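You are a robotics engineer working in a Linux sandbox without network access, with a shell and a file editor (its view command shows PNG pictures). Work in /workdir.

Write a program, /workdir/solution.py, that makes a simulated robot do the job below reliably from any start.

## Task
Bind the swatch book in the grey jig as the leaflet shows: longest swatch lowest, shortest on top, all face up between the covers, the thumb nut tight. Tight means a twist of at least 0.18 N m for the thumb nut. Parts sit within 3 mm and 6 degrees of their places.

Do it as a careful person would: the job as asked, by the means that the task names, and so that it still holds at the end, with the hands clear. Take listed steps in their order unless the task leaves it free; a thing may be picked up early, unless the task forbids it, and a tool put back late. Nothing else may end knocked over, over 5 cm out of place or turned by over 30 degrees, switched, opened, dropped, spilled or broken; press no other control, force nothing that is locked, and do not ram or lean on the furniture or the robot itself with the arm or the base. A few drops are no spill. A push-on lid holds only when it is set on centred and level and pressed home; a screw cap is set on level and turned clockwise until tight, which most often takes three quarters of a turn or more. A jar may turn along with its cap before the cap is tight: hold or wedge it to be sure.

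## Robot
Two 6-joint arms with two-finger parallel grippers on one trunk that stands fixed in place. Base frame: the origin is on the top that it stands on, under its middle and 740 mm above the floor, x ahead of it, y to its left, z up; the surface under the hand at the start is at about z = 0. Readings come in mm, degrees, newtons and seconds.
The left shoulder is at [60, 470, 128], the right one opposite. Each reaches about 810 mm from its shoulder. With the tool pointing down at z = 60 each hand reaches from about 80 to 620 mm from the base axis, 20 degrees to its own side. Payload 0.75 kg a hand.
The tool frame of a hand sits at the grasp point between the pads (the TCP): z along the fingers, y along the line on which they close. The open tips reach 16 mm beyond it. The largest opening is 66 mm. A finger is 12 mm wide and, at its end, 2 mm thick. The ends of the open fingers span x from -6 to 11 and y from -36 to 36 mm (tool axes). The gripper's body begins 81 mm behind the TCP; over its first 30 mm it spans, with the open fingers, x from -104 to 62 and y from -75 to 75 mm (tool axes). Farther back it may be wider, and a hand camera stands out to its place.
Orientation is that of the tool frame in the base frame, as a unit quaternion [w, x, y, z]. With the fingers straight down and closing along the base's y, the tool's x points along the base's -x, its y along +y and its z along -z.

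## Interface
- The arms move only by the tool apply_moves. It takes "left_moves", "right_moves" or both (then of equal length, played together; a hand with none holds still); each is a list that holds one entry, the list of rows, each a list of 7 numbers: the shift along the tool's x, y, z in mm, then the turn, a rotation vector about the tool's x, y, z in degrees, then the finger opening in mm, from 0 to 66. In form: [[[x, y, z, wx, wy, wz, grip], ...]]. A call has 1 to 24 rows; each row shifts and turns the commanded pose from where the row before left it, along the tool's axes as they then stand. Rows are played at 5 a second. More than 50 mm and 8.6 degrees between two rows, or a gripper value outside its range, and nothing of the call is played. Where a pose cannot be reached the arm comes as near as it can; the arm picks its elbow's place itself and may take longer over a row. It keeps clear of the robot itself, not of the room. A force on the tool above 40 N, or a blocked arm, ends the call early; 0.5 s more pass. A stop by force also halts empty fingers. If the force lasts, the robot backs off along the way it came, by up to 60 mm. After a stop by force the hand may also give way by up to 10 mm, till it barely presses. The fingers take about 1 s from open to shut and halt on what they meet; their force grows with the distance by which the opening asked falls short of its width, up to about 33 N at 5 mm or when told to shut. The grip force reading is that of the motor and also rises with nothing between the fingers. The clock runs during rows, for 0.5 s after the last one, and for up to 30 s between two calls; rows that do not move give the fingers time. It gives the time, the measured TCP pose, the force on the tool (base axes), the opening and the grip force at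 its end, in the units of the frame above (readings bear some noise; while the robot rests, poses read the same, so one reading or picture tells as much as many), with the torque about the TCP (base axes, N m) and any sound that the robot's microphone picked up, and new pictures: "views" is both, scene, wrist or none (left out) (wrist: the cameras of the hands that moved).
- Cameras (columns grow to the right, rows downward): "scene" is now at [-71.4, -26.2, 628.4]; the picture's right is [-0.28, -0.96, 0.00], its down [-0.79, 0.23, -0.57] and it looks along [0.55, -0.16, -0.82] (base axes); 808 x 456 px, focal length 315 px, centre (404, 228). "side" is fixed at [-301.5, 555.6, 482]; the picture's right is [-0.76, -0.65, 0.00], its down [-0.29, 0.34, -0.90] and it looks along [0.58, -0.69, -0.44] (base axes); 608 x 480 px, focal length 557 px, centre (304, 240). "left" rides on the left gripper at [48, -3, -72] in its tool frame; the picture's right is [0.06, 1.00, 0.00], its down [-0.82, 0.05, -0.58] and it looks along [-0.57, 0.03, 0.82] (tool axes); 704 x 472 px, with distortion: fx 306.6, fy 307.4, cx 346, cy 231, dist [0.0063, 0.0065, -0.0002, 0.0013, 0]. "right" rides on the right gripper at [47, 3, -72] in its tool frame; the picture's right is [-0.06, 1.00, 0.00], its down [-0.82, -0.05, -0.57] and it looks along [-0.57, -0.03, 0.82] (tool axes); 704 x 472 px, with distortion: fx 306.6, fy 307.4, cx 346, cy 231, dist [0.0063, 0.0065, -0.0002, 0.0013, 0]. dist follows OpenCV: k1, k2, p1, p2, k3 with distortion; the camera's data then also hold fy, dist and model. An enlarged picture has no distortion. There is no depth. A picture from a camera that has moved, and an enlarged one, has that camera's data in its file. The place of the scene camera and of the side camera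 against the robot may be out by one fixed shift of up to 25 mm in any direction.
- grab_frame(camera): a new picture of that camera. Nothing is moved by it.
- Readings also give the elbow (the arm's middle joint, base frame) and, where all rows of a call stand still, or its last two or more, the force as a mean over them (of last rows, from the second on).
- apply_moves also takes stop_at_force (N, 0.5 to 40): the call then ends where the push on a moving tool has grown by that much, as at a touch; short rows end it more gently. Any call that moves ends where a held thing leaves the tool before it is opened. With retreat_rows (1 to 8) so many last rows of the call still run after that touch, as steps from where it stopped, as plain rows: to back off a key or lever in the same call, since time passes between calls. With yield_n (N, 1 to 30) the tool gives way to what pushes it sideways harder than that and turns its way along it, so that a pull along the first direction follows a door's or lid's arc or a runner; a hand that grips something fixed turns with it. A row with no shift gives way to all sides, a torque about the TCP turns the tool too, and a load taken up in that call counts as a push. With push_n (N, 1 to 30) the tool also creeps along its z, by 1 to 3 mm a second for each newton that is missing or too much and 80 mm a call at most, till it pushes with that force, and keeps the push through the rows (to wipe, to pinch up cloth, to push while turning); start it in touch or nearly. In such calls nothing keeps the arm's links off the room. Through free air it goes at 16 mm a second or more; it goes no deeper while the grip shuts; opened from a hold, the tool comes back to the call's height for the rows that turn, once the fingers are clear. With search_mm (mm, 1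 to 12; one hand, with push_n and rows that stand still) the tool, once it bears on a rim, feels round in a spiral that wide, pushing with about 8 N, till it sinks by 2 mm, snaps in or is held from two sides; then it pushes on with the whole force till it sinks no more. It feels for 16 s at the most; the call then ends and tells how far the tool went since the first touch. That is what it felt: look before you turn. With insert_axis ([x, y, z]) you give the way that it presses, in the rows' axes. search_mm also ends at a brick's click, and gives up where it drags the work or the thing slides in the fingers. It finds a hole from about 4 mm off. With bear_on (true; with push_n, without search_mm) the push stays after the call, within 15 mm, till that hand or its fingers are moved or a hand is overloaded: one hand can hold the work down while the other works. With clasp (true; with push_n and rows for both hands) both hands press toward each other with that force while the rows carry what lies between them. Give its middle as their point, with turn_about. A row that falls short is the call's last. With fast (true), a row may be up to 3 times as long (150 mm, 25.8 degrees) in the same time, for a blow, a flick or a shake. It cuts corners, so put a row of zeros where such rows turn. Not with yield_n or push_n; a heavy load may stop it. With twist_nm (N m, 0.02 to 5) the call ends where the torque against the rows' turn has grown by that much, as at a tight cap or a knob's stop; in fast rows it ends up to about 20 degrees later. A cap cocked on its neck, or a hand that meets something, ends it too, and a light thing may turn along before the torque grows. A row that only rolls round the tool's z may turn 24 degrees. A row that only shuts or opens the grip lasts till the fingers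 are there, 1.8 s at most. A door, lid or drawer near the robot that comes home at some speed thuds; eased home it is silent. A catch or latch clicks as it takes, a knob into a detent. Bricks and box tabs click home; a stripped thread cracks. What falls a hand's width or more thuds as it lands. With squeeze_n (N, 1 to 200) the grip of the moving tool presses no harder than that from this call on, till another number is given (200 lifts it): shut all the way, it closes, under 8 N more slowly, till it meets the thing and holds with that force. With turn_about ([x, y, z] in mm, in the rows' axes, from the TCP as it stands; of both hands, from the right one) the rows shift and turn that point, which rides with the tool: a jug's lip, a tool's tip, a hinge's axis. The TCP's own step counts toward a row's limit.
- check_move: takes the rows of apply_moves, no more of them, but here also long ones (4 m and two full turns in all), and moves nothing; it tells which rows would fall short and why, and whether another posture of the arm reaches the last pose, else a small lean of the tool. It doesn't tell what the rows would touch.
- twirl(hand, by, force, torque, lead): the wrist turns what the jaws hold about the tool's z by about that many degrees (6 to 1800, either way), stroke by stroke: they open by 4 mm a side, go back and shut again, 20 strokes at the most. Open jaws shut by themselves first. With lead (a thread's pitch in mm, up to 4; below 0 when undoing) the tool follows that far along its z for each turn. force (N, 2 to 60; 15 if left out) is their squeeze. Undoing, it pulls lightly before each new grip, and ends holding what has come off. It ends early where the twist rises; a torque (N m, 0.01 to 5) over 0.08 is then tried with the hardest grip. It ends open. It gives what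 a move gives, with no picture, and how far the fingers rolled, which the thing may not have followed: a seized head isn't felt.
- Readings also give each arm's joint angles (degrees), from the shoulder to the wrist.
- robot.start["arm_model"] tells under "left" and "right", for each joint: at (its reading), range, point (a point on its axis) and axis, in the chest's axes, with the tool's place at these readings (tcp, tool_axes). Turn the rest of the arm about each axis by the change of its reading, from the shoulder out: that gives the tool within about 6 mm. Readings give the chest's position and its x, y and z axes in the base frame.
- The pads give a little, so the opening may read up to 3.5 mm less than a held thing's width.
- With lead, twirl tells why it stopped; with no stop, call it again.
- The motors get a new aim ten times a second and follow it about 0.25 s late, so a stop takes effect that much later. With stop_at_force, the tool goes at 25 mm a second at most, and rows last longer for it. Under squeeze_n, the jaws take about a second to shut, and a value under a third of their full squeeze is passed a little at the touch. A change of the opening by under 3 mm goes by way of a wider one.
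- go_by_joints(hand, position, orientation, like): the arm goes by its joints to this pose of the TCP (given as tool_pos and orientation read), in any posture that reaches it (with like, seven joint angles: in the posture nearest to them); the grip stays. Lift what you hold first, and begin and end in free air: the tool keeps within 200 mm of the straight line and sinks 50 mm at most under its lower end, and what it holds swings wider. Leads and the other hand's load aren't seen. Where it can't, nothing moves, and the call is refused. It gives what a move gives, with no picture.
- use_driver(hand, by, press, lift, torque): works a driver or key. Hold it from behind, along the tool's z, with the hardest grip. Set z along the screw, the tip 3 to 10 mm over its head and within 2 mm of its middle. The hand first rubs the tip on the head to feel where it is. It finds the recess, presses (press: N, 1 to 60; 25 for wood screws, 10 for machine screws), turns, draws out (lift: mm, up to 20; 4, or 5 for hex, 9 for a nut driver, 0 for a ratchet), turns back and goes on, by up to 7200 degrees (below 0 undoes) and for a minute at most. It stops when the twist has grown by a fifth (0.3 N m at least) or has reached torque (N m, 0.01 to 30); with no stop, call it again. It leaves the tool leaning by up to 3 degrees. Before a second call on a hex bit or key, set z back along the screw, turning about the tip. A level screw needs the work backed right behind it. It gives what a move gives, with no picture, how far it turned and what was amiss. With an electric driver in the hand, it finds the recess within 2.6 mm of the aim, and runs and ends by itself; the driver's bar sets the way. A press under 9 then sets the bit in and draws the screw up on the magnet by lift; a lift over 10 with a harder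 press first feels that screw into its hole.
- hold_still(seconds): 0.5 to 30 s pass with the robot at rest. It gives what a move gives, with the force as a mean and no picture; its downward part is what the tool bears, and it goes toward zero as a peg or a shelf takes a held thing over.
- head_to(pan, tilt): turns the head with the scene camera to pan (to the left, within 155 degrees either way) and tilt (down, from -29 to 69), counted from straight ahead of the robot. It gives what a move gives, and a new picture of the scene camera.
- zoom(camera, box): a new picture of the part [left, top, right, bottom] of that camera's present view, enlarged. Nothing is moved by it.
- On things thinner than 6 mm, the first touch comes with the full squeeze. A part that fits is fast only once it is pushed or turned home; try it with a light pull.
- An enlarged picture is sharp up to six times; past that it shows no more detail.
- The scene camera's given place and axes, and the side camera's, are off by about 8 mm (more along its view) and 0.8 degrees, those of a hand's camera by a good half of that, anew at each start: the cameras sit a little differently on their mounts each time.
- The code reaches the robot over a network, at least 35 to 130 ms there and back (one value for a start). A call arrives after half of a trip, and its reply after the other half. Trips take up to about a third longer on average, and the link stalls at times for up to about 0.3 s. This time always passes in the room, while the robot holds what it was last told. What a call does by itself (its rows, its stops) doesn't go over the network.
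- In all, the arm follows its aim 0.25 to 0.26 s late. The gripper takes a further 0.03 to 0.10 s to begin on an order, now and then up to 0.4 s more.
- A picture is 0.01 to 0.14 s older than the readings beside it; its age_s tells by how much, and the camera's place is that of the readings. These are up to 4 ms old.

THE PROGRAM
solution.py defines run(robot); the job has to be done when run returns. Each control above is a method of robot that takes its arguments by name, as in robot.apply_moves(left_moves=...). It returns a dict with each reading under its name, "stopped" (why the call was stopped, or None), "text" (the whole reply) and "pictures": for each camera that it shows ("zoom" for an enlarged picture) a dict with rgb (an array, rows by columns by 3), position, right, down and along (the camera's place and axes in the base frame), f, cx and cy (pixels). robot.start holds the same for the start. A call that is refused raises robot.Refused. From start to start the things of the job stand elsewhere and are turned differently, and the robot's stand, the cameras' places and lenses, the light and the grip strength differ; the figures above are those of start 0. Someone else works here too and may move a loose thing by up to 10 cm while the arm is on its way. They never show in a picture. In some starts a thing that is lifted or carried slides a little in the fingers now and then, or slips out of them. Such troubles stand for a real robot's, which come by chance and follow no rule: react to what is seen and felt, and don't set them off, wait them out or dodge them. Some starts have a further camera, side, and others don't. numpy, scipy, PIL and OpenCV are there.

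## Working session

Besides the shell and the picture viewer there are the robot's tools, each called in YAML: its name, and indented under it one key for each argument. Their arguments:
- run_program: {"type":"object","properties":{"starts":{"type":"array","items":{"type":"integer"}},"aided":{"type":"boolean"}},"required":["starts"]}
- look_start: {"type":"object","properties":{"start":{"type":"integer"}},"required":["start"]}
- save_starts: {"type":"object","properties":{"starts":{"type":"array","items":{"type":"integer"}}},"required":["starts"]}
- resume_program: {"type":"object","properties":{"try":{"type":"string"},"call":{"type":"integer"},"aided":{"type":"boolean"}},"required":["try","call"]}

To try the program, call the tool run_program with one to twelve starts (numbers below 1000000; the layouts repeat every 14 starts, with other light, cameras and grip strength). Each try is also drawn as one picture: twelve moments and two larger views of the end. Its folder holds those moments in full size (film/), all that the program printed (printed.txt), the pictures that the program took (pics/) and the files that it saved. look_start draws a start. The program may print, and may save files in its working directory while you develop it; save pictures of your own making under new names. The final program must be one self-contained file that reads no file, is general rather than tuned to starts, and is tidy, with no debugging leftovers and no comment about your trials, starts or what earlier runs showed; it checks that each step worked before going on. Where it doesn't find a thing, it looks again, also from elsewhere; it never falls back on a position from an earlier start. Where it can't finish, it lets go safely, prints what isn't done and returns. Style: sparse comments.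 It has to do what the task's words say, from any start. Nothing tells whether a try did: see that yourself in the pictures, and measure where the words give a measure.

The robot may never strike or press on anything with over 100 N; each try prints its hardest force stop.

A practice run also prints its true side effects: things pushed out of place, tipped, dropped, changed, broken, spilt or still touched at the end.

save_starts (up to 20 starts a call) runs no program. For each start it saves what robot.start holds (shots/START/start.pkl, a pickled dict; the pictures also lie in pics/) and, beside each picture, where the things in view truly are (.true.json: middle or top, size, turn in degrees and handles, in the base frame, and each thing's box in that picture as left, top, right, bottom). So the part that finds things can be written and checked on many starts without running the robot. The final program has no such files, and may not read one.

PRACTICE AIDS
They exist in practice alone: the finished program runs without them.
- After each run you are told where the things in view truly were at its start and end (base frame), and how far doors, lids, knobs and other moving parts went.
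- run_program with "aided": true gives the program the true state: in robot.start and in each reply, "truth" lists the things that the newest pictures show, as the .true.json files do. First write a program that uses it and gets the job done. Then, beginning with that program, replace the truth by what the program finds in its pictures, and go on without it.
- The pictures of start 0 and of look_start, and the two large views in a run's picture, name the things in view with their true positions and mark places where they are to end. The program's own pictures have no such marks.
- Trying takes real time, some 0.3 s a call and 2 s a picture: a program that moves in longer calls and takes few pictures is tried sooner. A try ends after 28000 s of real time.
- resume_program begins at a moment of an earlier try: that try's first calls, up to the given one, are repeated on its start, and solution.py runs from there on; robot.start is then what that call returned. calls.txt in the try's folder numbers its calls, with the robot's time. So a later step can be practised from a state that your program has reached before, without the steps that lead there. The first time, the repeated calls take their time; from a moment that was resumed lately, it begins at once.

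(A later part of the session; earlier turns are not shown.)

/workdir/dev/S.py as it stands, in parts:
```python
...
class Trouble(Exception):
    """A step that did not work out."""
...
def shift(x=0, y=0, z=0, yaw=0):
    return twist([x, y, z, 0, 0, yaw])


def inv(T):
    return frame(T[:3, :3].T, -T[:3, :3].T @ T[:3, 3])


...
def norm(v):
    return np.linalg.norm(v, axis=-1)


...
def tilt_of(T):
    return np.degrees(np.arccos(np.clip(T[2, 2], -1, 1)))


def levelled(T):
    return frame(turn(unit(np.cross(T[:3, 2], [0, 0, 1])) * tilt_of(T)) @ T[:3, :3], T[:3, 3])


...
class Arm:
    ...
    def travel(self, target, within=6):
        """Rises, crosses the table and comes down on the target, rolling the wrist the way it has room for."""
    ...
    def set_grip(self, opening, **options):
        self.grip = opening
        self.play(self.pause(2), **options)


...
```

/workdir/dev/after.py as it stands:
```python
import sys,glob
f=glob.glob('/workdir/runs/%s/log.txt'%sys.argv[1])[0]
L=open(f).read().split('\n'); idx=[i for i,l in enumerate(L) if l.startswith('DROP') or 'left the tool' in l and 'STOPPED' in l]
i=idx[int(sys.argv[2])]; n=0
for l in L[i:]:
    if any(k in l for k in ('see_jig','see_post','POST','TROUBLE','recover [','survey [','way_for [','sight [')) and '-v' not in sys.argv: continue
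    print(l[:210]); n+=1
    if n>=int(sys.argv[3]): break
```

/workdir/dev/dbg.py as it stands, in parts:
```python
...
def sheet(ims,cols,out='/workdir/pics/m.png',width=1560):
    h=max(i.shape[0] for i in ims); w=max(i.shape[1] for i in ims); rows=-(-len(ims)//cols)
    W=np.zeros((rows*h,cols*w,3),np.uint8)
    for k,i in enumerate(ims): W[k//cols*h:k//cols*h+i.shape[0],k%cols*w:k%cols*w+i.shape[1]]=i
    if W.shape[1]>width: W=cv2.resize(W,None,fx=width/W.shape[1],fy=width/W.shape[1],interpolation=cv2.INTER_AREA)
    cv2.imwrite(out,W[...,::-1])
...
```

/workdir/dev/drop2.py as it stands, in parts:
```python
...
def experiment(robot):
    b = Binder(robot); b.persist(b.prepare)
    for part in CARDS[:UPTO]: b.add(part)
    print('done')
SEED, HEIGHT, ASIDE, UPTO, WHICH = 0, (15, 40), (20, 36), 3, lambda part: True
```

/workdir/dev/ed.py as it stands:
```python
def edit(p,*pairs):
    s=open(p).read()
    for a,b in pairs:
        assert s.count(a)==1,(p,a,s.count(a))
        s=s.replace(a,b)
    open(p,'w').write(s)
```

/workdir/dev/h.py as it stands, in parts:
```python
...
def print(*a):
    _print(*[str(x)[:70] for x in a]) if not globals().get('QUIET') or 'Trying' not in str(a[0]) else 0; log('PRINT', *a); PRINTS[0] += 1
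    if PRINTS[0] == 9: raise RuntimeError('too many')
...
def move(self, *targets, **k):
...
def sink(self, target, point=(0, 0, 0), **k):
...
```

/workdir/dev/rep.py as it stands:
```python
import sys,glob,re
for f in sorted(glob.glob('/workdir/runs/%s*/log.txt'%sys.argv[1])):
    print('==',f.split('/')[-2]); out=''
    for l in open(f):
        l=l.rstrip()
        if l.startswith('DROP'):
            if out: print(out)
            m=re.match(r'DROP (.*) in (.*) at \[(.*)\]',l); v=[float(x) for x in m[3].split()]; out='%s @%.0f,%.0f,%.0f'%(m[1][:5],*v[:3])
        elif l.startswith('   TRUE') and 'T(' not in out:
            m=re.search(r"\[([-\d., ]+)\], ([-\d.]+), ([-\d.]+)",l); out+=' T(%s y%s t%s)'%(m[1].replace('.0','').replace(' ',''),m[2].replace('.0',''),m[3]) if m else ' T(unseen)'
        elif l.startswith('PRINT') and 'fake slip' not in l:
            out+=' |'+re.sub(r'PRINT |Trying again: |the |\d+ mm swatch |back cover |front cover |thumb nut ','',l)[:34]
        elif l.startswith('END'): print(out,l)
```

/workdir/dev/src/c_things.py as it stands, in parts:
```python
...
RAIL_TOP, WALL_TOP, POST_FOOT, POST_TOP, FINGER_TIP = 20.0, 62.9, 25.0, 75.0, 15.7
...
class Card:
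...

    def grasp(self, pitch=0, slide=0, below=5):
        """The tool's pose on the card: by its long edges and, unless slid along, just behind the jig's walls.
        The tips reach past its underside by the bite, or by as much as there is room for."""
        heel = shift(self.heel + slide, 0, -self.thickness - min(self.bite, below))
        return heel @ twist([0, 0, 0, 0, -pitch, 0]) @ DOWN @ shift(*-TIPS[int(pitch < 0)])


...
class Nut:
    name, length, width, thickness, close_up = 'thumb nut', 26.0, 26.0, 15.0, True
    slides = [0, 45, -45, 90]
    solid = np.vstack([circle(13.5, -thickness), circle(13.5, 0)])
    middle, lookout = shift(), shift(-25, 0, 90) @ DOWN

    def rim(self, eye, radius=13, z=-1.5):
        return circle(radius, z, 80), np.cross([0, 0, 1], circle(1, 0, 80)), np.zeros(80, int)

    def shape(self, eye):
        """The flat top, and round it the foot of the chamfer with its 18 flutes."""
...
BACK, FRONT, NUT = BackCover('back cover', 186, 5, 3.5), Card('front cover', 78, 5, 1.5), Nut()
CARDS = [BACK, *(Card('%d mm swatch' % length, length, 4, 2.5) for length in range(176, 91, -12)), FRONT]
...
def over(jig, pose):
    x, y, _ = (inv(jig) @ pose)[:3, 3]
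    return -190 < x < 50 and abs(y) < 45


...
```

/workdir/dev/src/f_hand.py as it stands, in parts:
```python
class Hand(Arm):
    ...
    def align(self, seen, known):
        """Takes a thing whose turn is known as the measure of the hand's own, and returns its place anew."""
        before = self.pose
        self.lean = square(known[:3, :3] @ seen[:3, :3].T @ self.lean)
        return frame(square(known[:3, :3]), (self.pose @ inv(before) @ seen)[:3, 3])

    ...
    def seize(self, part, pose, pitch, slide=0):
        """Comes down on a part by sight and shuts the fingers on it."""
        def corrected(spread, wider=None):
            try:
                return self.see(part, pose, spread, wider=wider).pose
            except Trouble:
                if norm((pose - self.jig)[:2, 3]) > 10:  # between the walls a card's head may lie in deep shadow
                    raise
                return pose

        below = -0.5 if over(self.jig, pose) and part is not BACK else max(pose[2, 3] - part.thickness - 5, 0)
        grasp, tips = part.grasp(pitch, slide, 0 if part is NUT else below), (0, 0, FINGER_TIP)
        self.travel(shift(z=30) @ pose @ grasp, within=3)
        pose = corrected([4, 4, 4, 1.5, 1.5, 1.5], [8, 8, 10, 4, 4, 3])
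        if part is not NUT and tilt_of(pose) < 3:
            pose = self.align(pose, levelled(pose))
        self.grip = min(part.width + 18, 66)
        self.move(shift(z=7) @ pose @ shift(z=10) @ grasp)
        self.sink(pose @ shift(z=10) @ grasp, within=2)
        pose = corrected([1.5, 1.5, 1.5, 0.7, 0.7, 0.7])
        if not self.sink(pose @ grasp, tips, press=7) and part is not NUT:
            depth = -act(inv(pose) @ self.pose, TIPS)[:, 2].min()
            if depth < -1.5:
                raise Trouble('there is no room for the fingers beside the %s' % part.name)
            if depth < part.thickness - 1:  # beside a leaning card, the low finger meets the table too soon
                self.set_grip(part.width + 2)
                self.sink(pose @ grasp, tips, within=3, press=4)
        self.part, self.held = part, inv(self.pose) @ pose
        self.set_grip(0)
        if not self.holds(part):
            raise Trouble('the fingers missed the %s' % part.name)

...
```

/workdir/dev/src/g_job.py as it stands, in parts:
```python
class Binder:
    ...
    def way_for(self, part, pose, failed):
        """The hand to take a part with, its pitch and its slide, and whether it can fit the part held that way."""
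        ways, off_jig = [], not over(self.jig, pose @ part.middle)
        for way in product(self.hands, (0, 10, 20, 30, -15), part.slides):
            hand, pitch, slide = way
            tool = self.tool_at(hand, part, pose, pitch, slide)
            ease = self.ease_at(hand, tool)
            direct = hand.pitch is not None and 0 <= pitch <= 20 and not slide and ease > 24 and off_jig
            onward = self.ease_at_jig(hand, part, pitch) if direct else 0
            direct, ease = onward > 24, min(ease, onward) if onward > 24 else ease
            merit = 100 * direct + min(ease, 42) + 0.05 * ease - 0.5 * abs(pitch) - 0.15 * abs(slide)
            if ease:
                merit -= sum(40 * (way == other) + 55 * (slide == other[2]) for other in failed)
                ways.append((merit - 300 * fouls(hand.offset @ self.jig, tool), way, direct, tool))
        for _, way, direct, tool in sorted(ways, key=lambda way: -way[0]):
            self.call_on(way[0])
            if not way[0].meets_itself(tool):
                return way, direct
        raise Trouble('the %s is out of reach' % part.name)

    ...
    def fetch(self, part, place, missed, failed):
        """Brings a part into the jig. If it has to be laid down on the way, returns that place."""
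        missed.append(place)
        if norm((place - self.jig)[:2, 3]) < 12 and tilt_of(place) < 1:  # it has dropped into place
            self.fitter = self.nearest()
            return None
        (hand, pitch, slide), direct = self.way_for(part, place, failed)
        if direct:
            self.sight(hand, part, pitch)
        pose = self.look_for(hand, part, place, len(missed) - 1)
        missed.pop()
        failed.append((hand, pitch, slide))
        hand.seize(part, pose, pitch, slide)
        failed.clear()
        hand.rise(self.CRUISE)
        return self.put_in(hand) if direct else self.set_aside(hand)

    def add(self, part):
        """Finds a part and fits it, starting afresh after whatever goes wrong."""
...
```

```bash
cd /workdir/dev; python3 - <<'E'
from ed import edit
s=open('src/f_hand.py').read()
a=s.index("        below = -0.5 if over"); b=s.index("        self.part, self.held = part, inv(self.pose) @ pose")
s=s[:a]+'''        def come_down(height, slack, **options):
            """Sinks to this height over the grasp, and returns by how much something held the tips up."""
            arrived = self.sink(pose @ shift(z=height) @ grasp, (0, 0, FINGER_TIP), **options)
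            short = 0 if arrived else (inv(pose) @ self.pose)[2, 3] - grasp[2, 3] - height
            if short > slack:
                raise Trouble('there is no room for the fingers beside the %s' % part.name)
            return short

        on_pile = over(self.jig, pose) and part is not BACK
        below = -0.5 if on_pile else np.clip(pose[2, 3] - part.thickness - 5, 0, part.bite)
        grasp = part.grasp(pitch, slide, below)
        self.travel(shift(z=30) @ pose @ grasp, within=3)
        pose = corrected([4, 4, 4, 1.5, 1.5, 1.5], [8, 8, 10, 4, 4, 3])
        if part is not NUT and tilt_of(pose) < 3:
            pose = self.align(pose, levelled(pose))
        self.grip = min(part.width + 18, 66)
        self.move(shift(z=7) @ pose @ shift(z=10) @ grasp)
        come_down(10, 3, within=2)
        pose = corrected([1.5, 1.5, 1.5, 0.7, 0.7, 0.7])
        if come_down(0, part.thickness + below + 1.5, press=7) > below + 1:
            self.set_grip(part.width + 2)  # beside a leaning card, a wide open finger meets the table too soon
            come_down(0, part.thickness + below + 1.5, within=3, press=4)
'''+s[b:]
open('src/f_hand.py','w').write(s)
edit('src/c_things.py',
('''    def grasp(self, pitch=0, slide=0, below=5):
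        """The tool's pose on the card: by its long edges and, unless slid along, just behind the jig's walls.
        The tips reach past its underside by the bite, or by as much as there is room for."""
        heel = shift(self.heel + slide, 0, -self.thickness - min(self.bite, below))
''','''    def grasp(self, pitch=0, slide=0, below=None):
        """The tool's pose on the card: by its long edges and, unless slid along, just behind the jig's walls.
        Where there is room, the tips reach below the card by its bite."""
        heel = shift(self.heel + slide, 0, -self.thickness - (self.bite if below is None else below))
'''),
("    name, length, width, thickness, close_up = 'thumb nut', 26.0, 26.0, 15.0, True\n","    name, length, width, thickness, bite, close_up = 'thumb nut', 26.0, 26.0, 15.0, 0, True\n"))
edit('src/g_job.py',
('''        ways, off_jig = [], not over(self.jig, pose @ part.middle)
''','''        ways, off_jig = [], not over(self.jig, pose @ part.middle)
        failed = [way for place, way in failed if norm((place - pose)[:2, 3]) < 30]
'''),
("sum(40 * (way == other) + 55 * (slide == other[2]) for other in failed)","sum(40 * (way == other) + 130 * np.exp(-((slide - other[2]) / 40) ** 2) for other in failed)"),
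('''        failed.append((hand, pitch, slide))
        hand.seize(part, pose, pitch, slide)
        failed.clear()
''','''        failed.append((place, (hand, pitch, slide)))
        hand.seize(part, pose, pitch, slide)
        failed.pop()
'''))
edit('drop2.py',("    for part in CARDS[:UPTO]: b.add(part)\n    print('done')","    for part in CARDS[:UPTO]: b.add(part)\n    print('done')\ndel experiment"),("SEED, HEIGHT, ASIDE, UPTO, WHICH = 0, (15, 40), (20, 36)","SEED, HEIGHT, ASIDE, UPTO, WHICH = 1, (15, 70), (0, 40)"))
E
python3 build.py h.py drop2.py
```

```text
(no output)
```

run_program:
  starts: [0,2,4,5,8,9]
  aided: true

```text
start 0: the program ran to its end; ended at 656 s after 435 calls; force stops 0; side effects: none; picture: runs/044_start0/film.png
truly, at the start (base frame, mm): back cover middle [427.0, 163.0, 43.0], turned 20.0 degrees; grey swatch middle [246.0, -333.0, 18.0], turned -70.0 degrees; blue swatch middle [192.0, 181.0, 18.0], turned -65.0 degrees; green swatch middle [270.0, 30.0, 18.0], turned -65.0 degrees; yellow swatch middle [320.0, -488.0, 18.0], turned -70.0 degrees; orange swatch middle [172.0, 266.0, 18.0], turned -65.0 degrees; pink swatch middle [246.0, -243.0, 18.0], turned -70.0 degrees; purple swatch middle [308.0, -401.0, 18.0], turned -70.0 degrees; white swatch middle [261.0, 120.0, 18.0], turned -65.0 degrees; front cover middle [468.0, -219.0, 19.0], turned -153.0 degrees; thumb nut middle [431.0, -394.0, 8.0], turned -93.0 degrees; card rest middle [427.0, 163.0, 8.0], turned 20.0 degrees; card rest middle [210.0, 143.0, 8.0], turned -65.0 degrees; leaflet middle [631.0, -7.0, 133.0], turned -90.0 degrees; card rest middle [260.0, -373.0, 8.0], turned -70.0 degrees; card rest middle [468.0, -219.0,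 8.0], turned -153.0 degrees
truly, at the end (base frame, mm): back cover middle [298.0, -100.0, 47.0], turned -90.0 degrees; grey swatch middle [302.0, -100.0, 27.0], turned -90.0 degrees; blue swatch middle [309.0, -100.0, 31.0], turned -90.0 degrees; green swatch middle [315.0, -100.0, 36.0], turned -90.0 degrees; yellow swatch middle [326.0, -509.0, 15.0], turned -70.0 degrees; orange swatch middle [180.0, 251.0, 18.0], turned -65.0 degrees; pink swatch middle [246.0, -243.0, 18.0], turned -70.0 degrees; purple swatch middle [308.0, -401.0, 18.0], turned -70.0 degrees; white swatch middle [264.0, 112.0, 18.0], turned -65.0 degrees; front cover middle [468.0, -219.0, 19.0], turned -153.0 degrees; thumb nut middle [431.0, -394.0, 8.0], turned -93.0 degrees; card rest middle [260.0, -373.0, 8.0], turned -70.0 degrees; rolled sock middle [322.0, 435.0, 22.0], turned -23.0 degrees; rolled sock middle [250.0, 435.0, 22.0], turned -90.0 degrees; rolled sock middle [394.0, 435.0, 22.0], turned 44.0 degrees; rolled face cloth middle [322.0, 510.0, 29.0], turned 178.0 degrees
^^^^^^^^^^^^^^^^^^^^^^^^^^
  File "solution.py", line 1423, in print

start 2: the program ran to its end; ended at 1822 s after 1264 calls; force stops 0; side effects: none; picture: runs/044_start2/film.png
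truly, at the start (base frame, mm): back cover middle [488.0, 282.0, 38.0], turned 1.0 degrees; grey swatch middle [227.0, -164.0, 18.0], turned -78.0 degrees; blue swatch middle [277.0, 330.0, 18.0], turned -110.0 degrees; green swatch middle [224.0, 169.0, 18.0], turned -110.0 degrees; yellow swatch middle [279.0, -327.0, 18.0], turned -78.0 degrees; orange swatch middle [323.0, 404.0, 18.0], turned -110.0 degrees; pink swatch middle [240.0, -75.0, 18.0], turned -78.0 degrees; purple swatch middle [280.0, -240.0, 18.0], turned -78.0 degrees; white swatch middle [282.0, 238.0, 18.0], turned -110.0 degrees; front cover middle [428.0, -61.0, 19.0], turned -171.0 degrees; thumb nut middle [426.0, -209.0, 8.0], turned -13.0 degrees; card rest middle [262.0, 291.0, 8.0], turned -110.0 degrees; card rest middle [454.0, 269.0, 8.0], turned -1.0 degrees; card rest middle [428.0, -61.0, 8.0], turned -171.0 degrees; card rest middle [236.0, -206.0, 8.0], turned -78.0 degrees; leaflet middle [620.0, 162.0, 133.0], turned -91.0 degrees
truly, at the end (base frame, mm): back cover middle [299.0, 50.0, 47.0], turned -90.0 degrees; grey swatch middle [303.0, 50.0, 27.0], turned -90.0 degrees; blue swatch middle [309.0, 50.0, 31.0], turned -90.0 degrees; green swatch middle [316.0, 50.0, 35.0], turned -90.0 degrees; yellow swatch middle [321.0, 49.0, 39.0], turned -90.0 degrees; orange swatch middle [328.0, 49.0, 43.0], turned -90.0 degrees; pink swatch middle [333.0, 49.0, 48.0], turned -90.0 degrees; purple swatch middle [339.0, 49.0, 52.0], turned -89.0 degrees; white swatch middle [345.0, 49.0, 56.0], turned -89.0 degrees; front cover middle [352.0, 49.0, 61.0], turned -88.0 degrees; thumb nut middle [353.0, -62.0, 8.0], turned 16.0 degrees; card rest middle [260.0, 282.0, 8.0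], turned -110.0 degrees; card rest middle [237.0, -198.0, 8.0], turned -78.0 degrees; card rest middle [451.0, 270.0, 8.0], turned -1.0 degrees; rolled sock middle [322.0, 585.0, 22.0], turned -23.0 degrees; rolled sock middle [250.0, 585.0, 22.0], turned -90.0 degrees
Not done: the thumb nut could not be fitted. Still to be fitted: thumb

start 4: the program ran to its end; ended at 1727 s after 1086 calls; force stops 0; side effects: none; picture: runs/044_start4/film.png
truly, at the start (base frame, mm): back cover middle [409.0, 121.0, 43.0], turned 4.0 degrees; grey swatch middle [244.0, -279.0, 18.0], turned -93.0 degrees; blue swatch middle [206.0, 235.0, 18.0], turned -67.0 degrees; green swatch middle [276.0, 80.0, 18.0], turned -67.0 degrees; yellow swatch middle [255.0, -450.0, 18.0], turned -93.0 degrees; orange swatch middle [190.0, 320.0, 18.0], turned -67.0 degrees; pink swatch middle [278.0, -195.0, 18.0], turned -93.0 degrees; purple swatch middle [276.0, -365.0, 18.0], turned -93.0 degrees; white swatch middle [271.0, 170.0, 18.0], turned -67.0 degrees; front cover middle [453.0, -240.0, 19.0], turned -170.0 degrees; thumb nut middle [468.0, -334.0, 8.0], turned -98.0 degrees; card rest middle [409.0, 121.0, 8.0], turned 4.0 degrees; card rest middle [242.0, -321.0, 8.0], turned -93.0 degrees; card rest middle [222.0, 196.0, 8.0], turned -67.0 degrees; card rest middle [453.0, -240.0, 8.0], turned -170.0 degrees; leaflet middle [640.0, 11.0, 133.0], turned -89.0 degrees
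truly, at the end (base frame, mm): back cover middle [299.0, -50.0, 47.0], turned -90.0 degrees; grey swatch middle [304.0, -50.0, 27.0], turned -90.0 degrees; blue swatch middle [309.0, -50.0, 31.0], turned -90.0 degrees; green swatch middle [316.0, -50.0, 35.0], turned -90.0 degrees; yellow swatch middle [321.0, -50.0, 40.0], turned -90.0 degrees; orange swatch middle [327.0, -49.0, 44.0], turned -90.0 degrees; pink swatch middle [334.0, -50.0, 48.0], turned -90.0 degrees; purple swatch middle [339.0, -50.0, 52.0], turned -89.0 degrees; white swatch middle [345.0, -50.0, 56.0], turned -89.0 degrees; front cover middle [353.0, -50.0, 61.0], turned -90.0 degrees; thumb nut middle [376.0, -51.0, 71.0], turned -59.0 degrees; card rest middle [241.0, -323.0, 8.0], turned -93.0 degrees; rolled sock middle [322.0, 485.0, 22.0], turned -23.0 degrees; rolled sock middle [250.0, 485.0, 22.0], turned -90.0 degrees; rolled sock middle [394.0, 485.0, 22.0], turned 44.0 degrees; card rest middle [226.0, 185.0, 8.0], turned -68.0 degrees
The swatch book is bound.

start 5: the program ran to its end; ended at 1657 s after 1144 calls; force stops 3, the hardest at 52 N; side effects: swatch grey is still touched; picture: runs/044_start5/film.png
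truly, at the start (base frame, mm): back cover middle [450.0, 98.0, 43.0], turned 3.0 degrees; grey swatch middle [231.0, -291.0, 18.0], turned -81.0 degrees; blue swatch middle [283.0, 261.0, 18.0], turned -102.0 degrees; green swatch middle [254.0, 93.0, 18.0], turned -102.0 degrees; yellow swatch middle [276.0, -456.0, 18.0], turned -81.0 degrees; orange swatch middle [317.0, 340.0, 18.0], turned -102.0 degrees; pink swatch middle [247.0, -203.0, 18.0], turned -81.0 degrees; purple swatch middle [280.0, -369.0, 18.0], turned -81.0 degrees; white swatch middle [301.0, 170.0, 18.0], turned -102.0 degrees; front cover middle [433.0, -193.0, 19.0], turned 144.0 degrees; thumb nut middle [424.0, -359.0, 8.0], turned -99.0 degrees; card rest middle [450.0, 98.0, 8.0], turned 3.0 degrees; card rest middle [274.0, 219.0, 8.0], turned -102.0 degrees; card rest middle [433.0, -193.0, 8.0], turned 144.0 degrees; card rest middle [238.0, -333.0, 8.0], turned -81.0 degrees; leaflet middle [609.0, -66.0, 133.0], turned -89.0 degrees
truly, at the end (base frame, mm): back cover middle [298.0, -49.0, 47.0], turned 90.0 degrees; grey swatch middle [302.0, -49.0, 53.0], turned -91.0 degrees; blue swatch middle [283.0, 261.0, 18.0], turned -102.0 degrees; green swatch middle [254.0, 93.0, 18.0], turned -102.0 degrees; yellow swatch middle [276.0, -454.0, 18.0], turned -81.0 degrees; orange swatch middle [317.0, 340.0, 18.0], turned -102.0 degrees; pink swatch middle [247.0, -200.0, 18.0], turned -81.0 degrees; purple swatch middle [280.0, -367.0, 18.0], turned -81.0 degrees; white swatch middle [301.0, 170.0, 18.0], turned -102.0 degrees; front cover middle [433.0, -193.0, 19.0], turned 144.0 degrees; thumb nut middle [424.0, -359.0, 8.0], turned -99.0 degrees; card rest middle [433.0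, -193.0, 8.0], turned 144.0 degrees; card rest middle [452.0, 99.0, 8.0], turned 3.0 degrees; leaflet middle [609.0, -66.0, 133.0], turned -89.0 degrees; card rest middle [274.0, 219.0, 8.0], turned -102.0 degrees; rolled sock middle [322.0, 485.0, 22.0], turned -23.0 degrees
^^^^^^^^^^^^^^^^^^^^^^^^^^
  File "solution.py", line 1423, in print

start 8: the program ran to its end; ended at 1278 s after 892 calls; force stops 0; side effects: swatch rest a is still touched; picture: runs/044_start8/film.png
truly, at the start (base frame, mm): back cover middle [425.0, 150.0, 43.0], turned 11.0 degrees; grey swatch middle [271.0, -327.0, 18.0], turned -83.0 degrees; blue swatch middle [269.0, 221.0, 18.0], turned -97.0 degrees; green swatch middle [255.0, 51.0, 18.0], turned -97.0 degrees; yellow swatch middle [309.0, -494.0, 18.0], turned -83.0 degrees; orange swatch middle [297.0, 303.0, 18.0], turned -97.0 degrees; pink swatch middle [291.0, -239.0, 18.0], turned -83.0 degrees; purple swatch middle [317.0, -407.0, 18.0], turned -83.0 degrees; white swatch middle [295.0, 132.0, 18.0], turned -97.0 degrees; front cover middle [429.0, -233.0, 19.0], turned -175.0 degrees; thumb nut middle [421.0, -360.0, 8.0], turned 74.0 degrees; card rest middle [425.0, 150.0, 8.0], turned 11.0 degrees; card rest middle [264.0, 178.0, 8.0], turned -97.0 degrees; card rest middle [276.0, -369.0, 8.0], turned -83.0 degrees; card rest middle [429.0, -233.0, 8.0], turned -175.0 degrees; leaflet middle [620.0, -132.0, 133.0], turned -94.0 degrees
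truly, at the end (base frame, mm): back cover middle [297.0, -100.0, 47.0], turned -90.0 degrees; grey swatch middle [301.0, -100.0, 27.0], turned -90.0 degrees; blue swatch middle [307.0, -101.0, 31.0], turned -89.0 degrees; green swatch middle [313.0, -101.0, 35.0], turned -89.0 degrees; yellow swatch middle [319.0, -103.0, 40.0], turned -87.0 degrees; orange swatch middle [326.0, -102.0, 44.0], turned -88.0 degrees; pink swatch middle [332.0, -101.0, 48.0], turned -90.0 degrees; purple swatch middle [339.0, -100.0, 52.0], turned -90.0 degrees; white swatch middle [277.0, 96.0, 14.0], turned -98.0 degrees; front cover middle [429.0, -233.0, 19.0], turned -175.0 degrees; thumb nut middle [421.0, -360.0, 8.0], turned 74.0 degrees; card rest middle [265.0, 176.0, 8.0], turned -97.0 degrees; card rest middle [425.0, 150.0, 8.0], turned 11.0 degrees; card rest middle [274.0, -366.0, 8.0], turned -84.0 degrees; card rest middle [429.0, -233.0, 8.0], turned -175.0 degrees; rolled sock middle [322.0, 435.0, 22.0], turned -23.0 degrees
^^^^^^^^^^^^^^^^^^^^^^^^^^
  File "solution.py", line 1423, in print

start 9: the program ran to its end; ended at 403 s after 192 calls; force stops 0; side effects: none; picture: runs/044_start9/film.png
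truly, at the start (base frame, mm): back cover middle [466.0, 265.0, 43.0], turned 3.0 degrees; grey swatch middle [228.0, -143.0, 18.0], turned -109.0 degrees; blue swatch middle [320.0, 344.0, 18.0], turned -91.0 degrees; green swatch middle [323.0, 174.0, 18.0], turned -91.0 degrees; yellow swatch middle [189.0, -310.0, 18.0], turned -109.0 degrees; orange swatch middle [339.0, 429.0, 18.0], turned -91.0 degrees; pink swatch middle [284.0, -73.0, 18.0], turned -109.0 degrees; purple swatch middle [234.0, -235.0, 18.0], turned -109.0 degrees; white swatch middle [355.0, 259.0, 18.0], turned -91.0 degrees; front cover middle [450.0, -6.0, 19.0], turned -168.0 degrees; thumb nut middle [497.0, -225.0, 8.0], turned -66.0 degrees; card rest middle [319.0, 302.0, 8.0], turned -91.0 degrees; card rest middle [466.0, 265.0, 8.0], turned 3.0 degrees; card rest middle [450.0, -6.0, 8.0], turned -168.0 degrees; card rest middle [214.0, -183.0, 8.0], turned -109.0 degrees; leaflet middle [654.0, 35.0, 133.0], turned -93.0 degrees
truly, at the end (base frame, mm): back cover middle [424.0, 254.0, 36.0], turned -1.0 degrees; grey swatch middle [228.0, -143.0, 18.0], turned -109.0 degrees; blue swatch middle [327.0, 324.0, 18.0], turned -92.0 degrees; green swatch middle [329.0, 154.0, 18.0], turned -91.0 degrees; yellow swatch middle [189.0, -310.0, 18.0], turned -109.0 degrees; orange swatch middle [347.0, 409.0, 18.0], turned -91.0 degrees; pink swatch middle [284.0, -73.0, 18.0], turned -109.0 degrees; purple swatch middle [234.0, -235.0, 18.0], turned -109.0 degrees; white swatch middle [360.0, 242.0, 18.0], turned -95.0 degrees; front cover middle [450.0, -6.0, 19.0], turned -168.0 degrees; thumb nut middle [497.0, -225.0, 8.0], turned -66.0 degrees; card rest middle [465.0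, 265.0, 8.0], turned 1.0 degrees; card rest middle [326.0, 282.0, 8.0], turned -91.0 degrees; rolled sock middle [394.0, 585.0, 22.0], turned 44.0 degrees; rolled sock middle [322.0, 585.0, 22.0], turned -23.0 degrees; card rest middle [214.0, -183.0, 8.0], turned -109.0 degrees
^^^^^^^^^^^^^^^^^^^^^^^^^^
  File "solution.py", line 1423, in print
```

```bash
cd /workdir/dev; python3 rep.py 044 | sed 's/there is no room for fingers besid/NOROOM/g; s/fingers missed [^|]*/MISSED /g' | cut -c1-420
```

```text
== 044_start0
back  @8,340,37 T(415,161,43 y23 t0)
176 m @-47,-211,86 T(256,-335,18 y-68 t0)
164 m @-138,326,72 T(183,199,17 y-65 t22)
152 m @-50,136,84 T(273,15,18 y-70 t0)
140 m @12,-392,36 T(326,-509,15 y-70 t30) |is not to be seen |is not to be seen |is not to be seen |is not to be seen |is not to be seen |is not to be seen |is not to be seen |is not to be seen |^^^^^^^^^^^^^^^^^^^^^^^^^^ END real 667 calls 435
== 044_start2
back  @62,299,64 T(403,272,35 y-1 t19)
176 m @-85,-172,33 T(219,-132,20 y-81 t5)
164 m @-48,220,45 T(272,296,20 y-108 t5)
152 m @-85,119,88 T(237,186,17 y-110 t21)
140 m @-34,-356,93 T(282,-312,18 y-83 t0)
128 m @-11,323,40 T(326,400,18 y-111 t0)
116 m @-102,-97,87 T(231,-58,18 y-74 t0)
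104 m @-48,-304,72 T(288,-262,14 y-77 t14)
92 mm @-80,126,37 T(269,188,18 y-110 t0)
front @68,-125,65 T(441,-48,19 y-167 t0)
thumb @32,-258,67 T(402,-204,8 y-14 t0) |Not done: could not be fitted. Sti END real 1956 calls 1264
== 044_start4
back  @-11,233,61 T(376,113,46 y3 t5)
176 m @-70,-209,68 T(233,-243,14 y-97 t12) |NOROOM
164 m @-120,344,67 T(207,256,18 y-69 t21)
152 m @-45,143,69 T(276,66,18 y-65 t0) |this is not 152 mm swatch
140 m @-55,-396,63 T(264,-441,18 y-89 t0)
128 m @-142,374,65 T(195,299,18 y-64 t0)
116 m @-50,-199,64 T(283,-240,18 y-100 t0)
104 m @-55,-330,36 T(282,-375,18 y-92 t0)
92 mm @-78,252,92 T(272,191,15 y-70 t15) |left hand cannot reach there
front @60,-231,52 T(423,-257,13 y-170 t23)
thumb @132,-284,66 T(507,-329,8 y-101 t0) |The swatch book is bound. END real 1862 calls 1086
== 044_start5
back  @35,219,60 T(394,94,36 y11 t8) |is not where it was
176 m @-78,-221,68 T(228,-279,18 y-82 t0) |is not in jig |does not lie square |does not lie square |does not lie square |does not lie square |does not lie square |does not lie square |does not lie square |^^^^^^^^^^^^^^^^^^^^^^^^^^ END real 1896 calls 1144
== 044_start8
back  @32,324,63 T(431,148,43 y16 t0)
176 m @-26,-232,54 T(278,-336,18 y-88 t0)
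164 m @-46,312,79 T(266,217,18 y-97 t0) |right hand cannot reach there
140 m @-20,-377,69 T(300,-482,18 y-88 t0) |is not to be seen
128 m @-33,430,67 T(297,335,12 y-96 t22)
116 m @-56,-122,78 T(279,-231,18 y-78 t0)
104 m @-19,-320,42 T(321,-426,17 y-84 t21)
92 mm @-69,195,83 T(276,99,14 y-99 t14) |NOROOM |NOROOM |NOROOM |NOROOM |NOROOM |NOROOM |NOROOM |NOROOM |^^^^^^^^^^^^^^^^^^^^^^^^^^ END real 1317 calls 892
== 044_start9
back  @70,291,56 T(420,257,35 y1 t22) |NOROOM |NOROOM |NOROOM |is not where it was |is not where it was |is not where it was |is not where it was |is not where it was |^^^^^^^^^^^^^^^^^^^^^^^^^^ END real 444 calls 192
```

```bash
cd /workdir/dev; python3 - <<'E'
from dbg import *
ims=[]
for d,k in (('044_start0',7),('044_start0',8),('044_start5',2),('044_start5',3),('044_start8',-1),('044_start9',2)):
    fs=sorted(glob.glob('/workdir/runs/%s/plan*.jpg'%d)); f=fs[k-1] if k>0 else fs[-1]
    im=cv2.imread(f)[...,::-1].copy(); cv2.putText(im,f[14:],(20,40),0,1,(255,0,0),2); ims.append(im)
sheet(ims,2,width=1900)
E
grep -n "thumb" -A200 /workdir/runs/044_start2/log.txt | grep "way \|SPOT\|PLACE\|PRINT" | head -12 | cut -c1-150; python3 after.py 044_start5 0 48
```

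```text
618-   PLACE [  53.1 -257.7   15.     0.     0.     0.6]
620-   way right (0, 0) False
628-PRINT Trying again: fake slip
634-   PLACE [  25.9 -254.    15.     0.     0.     0.6]
636-   way right (0, 0) False
646-   SPOT [370. -60.  15.   0.   0.   0.]
648-   way right (0, 0) False
658-   SPOT [370. -60.  15.   0.   0.   0.]
660-   way right (0, 0) False
670-   SPOT [370. -60.  15.   0.   0.   0.]
672-   way right (0, 0) False
682-   SPOT [370. -60.  15.   0.   0.   0.]
DROP back cover in lift at [ 35.  219.1  59.6  -0.4  -0.4  94.3] call 32
PRINT Trying again: fake slip
   TRUE [('back cover', [394.0, 94.0, 36.0], 11.0, 8)]
   MAP 2
whereabouts ['back cover'] call 42 t 88
   PLACE [ 39.7  66.5  16.3  -1.1  -4.  -78.7]
   way left (20, 0) True
  #25 look_for/match back cover [412.1  16.6  20.2   0.6  -6.8 -78.7] d [ 2.1 -3.   3.   2.8 -1.1 -0.5] sup [1.0, 0.94, 0.81]
seize ['left', 'back cover'] call 50 t 111
  #26 corrected/match back cover [411.7  21.7  18.7  -0.9  -4.9 -78.8] d [-5.2  0.5 -1.2 -2.2  0.5  0. ] sup [1.0, 0.39, 0.0]
  #27 corrected/match back cover [412.   18.   18.9   1.3  -6.9 -78.7] d [-1.5  0.1 -1.3  0.6  0.4 -0. ] sup [1.0, 0.78, 0.0]
    sink seize/come_down True 0.2,0.3,7.9 0.4,-0.2,4.2 -1.2,-0.3,-0.3 rot [-0.2  0.4 -0.1] F [0.4, 0.2, 1.9] elbow 96
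  #28 corrected/match back cover [411.9  18.1  19.3   2.   -7.2 -78.6] d [-0.  -0.1  0.5  0.7  0.2  0. ] sup [0.99, 0.89, 0.0]
    sink seize/come_down True -3.2,0.0,9.4 0.2,-0.2,4.7 0.1,-0.1,2.1 0.2,-0.3,0.8 rot [-0.2  0.3 -0. ] F [0.5, 0.1, 1.1] elbow 96
put_in ['left'] call 61 t 126
hover ['left'] call 61 t 126
  #29 see_held/match back cover [374.2 -47.5  97.8  -2.6  -0.4   0.3] d [-3.7  0.8  0.4 -3.1  0.  -0.1] sup [0.99, 0.5, 0.0]
  #30 see_held/match back cover [374.7 -47.6  97.7  -2.2  -0.3   0.3] d [-3.2  0.7  0.3 -2.7  0.1 -0.1] sup [1.0, 0.39, 0.0]
  #31 see_held/match back cover [373.8 -47.3  97.9  -3.6  -0.4   0.3] d [-4.1  1.   0.6 -4.1  0.  -0.1] sup [1.0, 0.44, 0.0]
  #32 see_held/match back cover [377.3 -47.6  97.7  -2.2  -0.4   0.3] d [-0.6  0.7  0.3 -2.7  0.  -0.1] sup [0.99, 0.56, 0.0]
PRINT Trying again: the back cover is not where it was
set_aside ['left'] call 63 t 131
  #33 see_held/match back cover [375.1 -48.2  97.9  -1.9  -0.4   0.3] d [-2.4  0.4  0.3 -2.4  0.1 -0.1] sup [0.99, 0.5, 0.0]
  #34 see_held/match back cover [377.1 -48.5  97.7  -0.3  -0.4   0.3] d [-0.5  0.   0.1 -0.8  0.1 -0.1] sup [0.99, 0.56, 0.0]
  #35 see_held/match back cover [373.3 -47.9  98.1  -3.2  -0.5   0.3] d [-4.3  0.6  0.5 -3.7  0.  -0.1] sup [1.0, 0.5, 0.0]
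  #36 see_held/match back cover [373.6 -47.9  97.9  -2.9  -0.4   0.3] d [-4.   0.6  0.3 -3.5  0.1 -0.1] sup [0.99, 0.33, 0.0]
    sink recover/set_aside False 1.9,-0.0,19.9 -0.3,-0.2,10.3 0.7,0.1,5.4 -0.6,-0.3,3.1 0.2,-0.5,2.3 0.2,-0.5,2.2 0.2,-0.5,2.2 0.2,-0.5,2.2 0.2,-0.5,2.2 rot [-0.5 -0.3 -0.1] F [-1.0, 0.7, 2.5] elbow 103
   SPOT [128.5 -76.3   5.    0.    0.  -80. ]
   way right (0, 0) True
  #40 look_for/match back cover [123.7 -66.1  -1.5   0.2   1.8 -81. ] d [-3.4 -1.4 -4.3 -0.9  1.4 -1. ] sup [1.0, 0.94, 1.0]
seize ['right', 'back cover'] call 86 t 179
  #41 corrected/match back cover [126.1 -68.9   2.4  -0.7   0.2 -79.9] d [ 0.5  0.2  0.4 -0.6 -0.3  1.1] sup [1.0, 0.89, 0.0]
    sink seize/come_down True -1.7,-1.1,7.0 0.2,0.8,4.1 0.8,0.8,1.1 0.6,-1.2,-0.8 rot [-0.1 -0.2  0. ] F [0.2, -0.2, 0.8] elbow 89
  #42 corrected/match back cover [125.8 -69.3   1.8   0.1  -0.1 -79.8] d [ 0.5 -0.8 -0.4  0.1 -0.   0.1] sup [1.0, 0.89, 0.0]
    sink seize/come_down False 2.1,-0.3,9.4 -0.6,-1.4,4.7 0.7,1.3,2.7 0.9,1.1,1.7 0.9,1.0,1.8 0.8,1.0,1.8 0.9,0.9,1.8 0.8,0.9,1.8 0.9,0.9,1.9 rot [0.2 0.5 0.1] F [-0.7, -1.5, 4.4] elbow 89
    sink seize/come_down False 2.4,0.8,1.5 2.4,0.9,1.6 2.5,0.9,1.6 2.4,0.6,1.8 2.5,0.8,1.9 2.6,0.8,1.9 rot [ 0.3  1.4 -0.2] F [-2.0, -1.6, 4.4] elbow 89
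put_in ['right'] call 109 t 205
hover ['right'] call 109 t 205
  #43 see_held/match back cover [372.5 -42.6  96.4   1.9   1.1   0.9] d [ 1.3  3.4 -0.6  1.7  0.8  0.5] sup [0.96, 0.72, 0.0]
  #44 see_held/match back cover [372.5 -42.6  96.4   2.    1.    1.1] d [ 1.2  3.4 -0.6  1.8  0.7  0.7] sup [1.0, 0.94, 0.0]
    sink put_in/hover True -1.7,5.7,14.6 0.8,2.9,8.7 1.1,0.1,4.8 -0.6,0.2,1.6 -0.2,-0.3,-0.7 rot [ 1.   1.1 -0.1] F [0.2, 2.0, 1.7] elbow 70
    sink fetch/put_in True -0.2,-0.3,24.4 0.0,-0.2,17.1 0.5,-0.1,8.2 -0.2,-0.6,2.6 -0.2,-0.5,1.5 -0.0,0.1,-1.1 rot [1.  1.  0.3] F [0.6, 1.8, 2.0] elbow 73
  #45 see_held/match back cover [373.4 -47.6  55.7  -0.1   0.5   0.8] d [-0.7  0.5  0.2 -1.1 -0.5  0. ] sup [1.0, 0.89, 0.0]
   PUT [-3.1  0.5 57.9 -0.1  0.5  0.4] post [0. 0.]
lower ['right'] call 121 t 219
    sink settle/lower True -1.6,0.5,30.9 0.3,-0.1,24.9 -0.2,-0.3,16.0 0.3,0.6,7.8 -0.3,-0.6,3.4 -0.3,-0.1,0.8 rot [ 0.2 -0.1 -0. ] F [0.1, 1.0, 2.0] elbow 76
  #46 see_held/match back cover [374.4 -47.9  25.9  -0.2  -0.2   0.6] d [-0.4  0.3  0.3 -0.4 -0.1  0.1] sup [0.96, 0.89, 0.0]
    mv lower/nudge miss [-3.4  0.5 -0. ] F [-5.3, -6.4, -0.2] w 53.4 part [ 0.5  1.  27.7 -0.2  0.2  0.3]
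```

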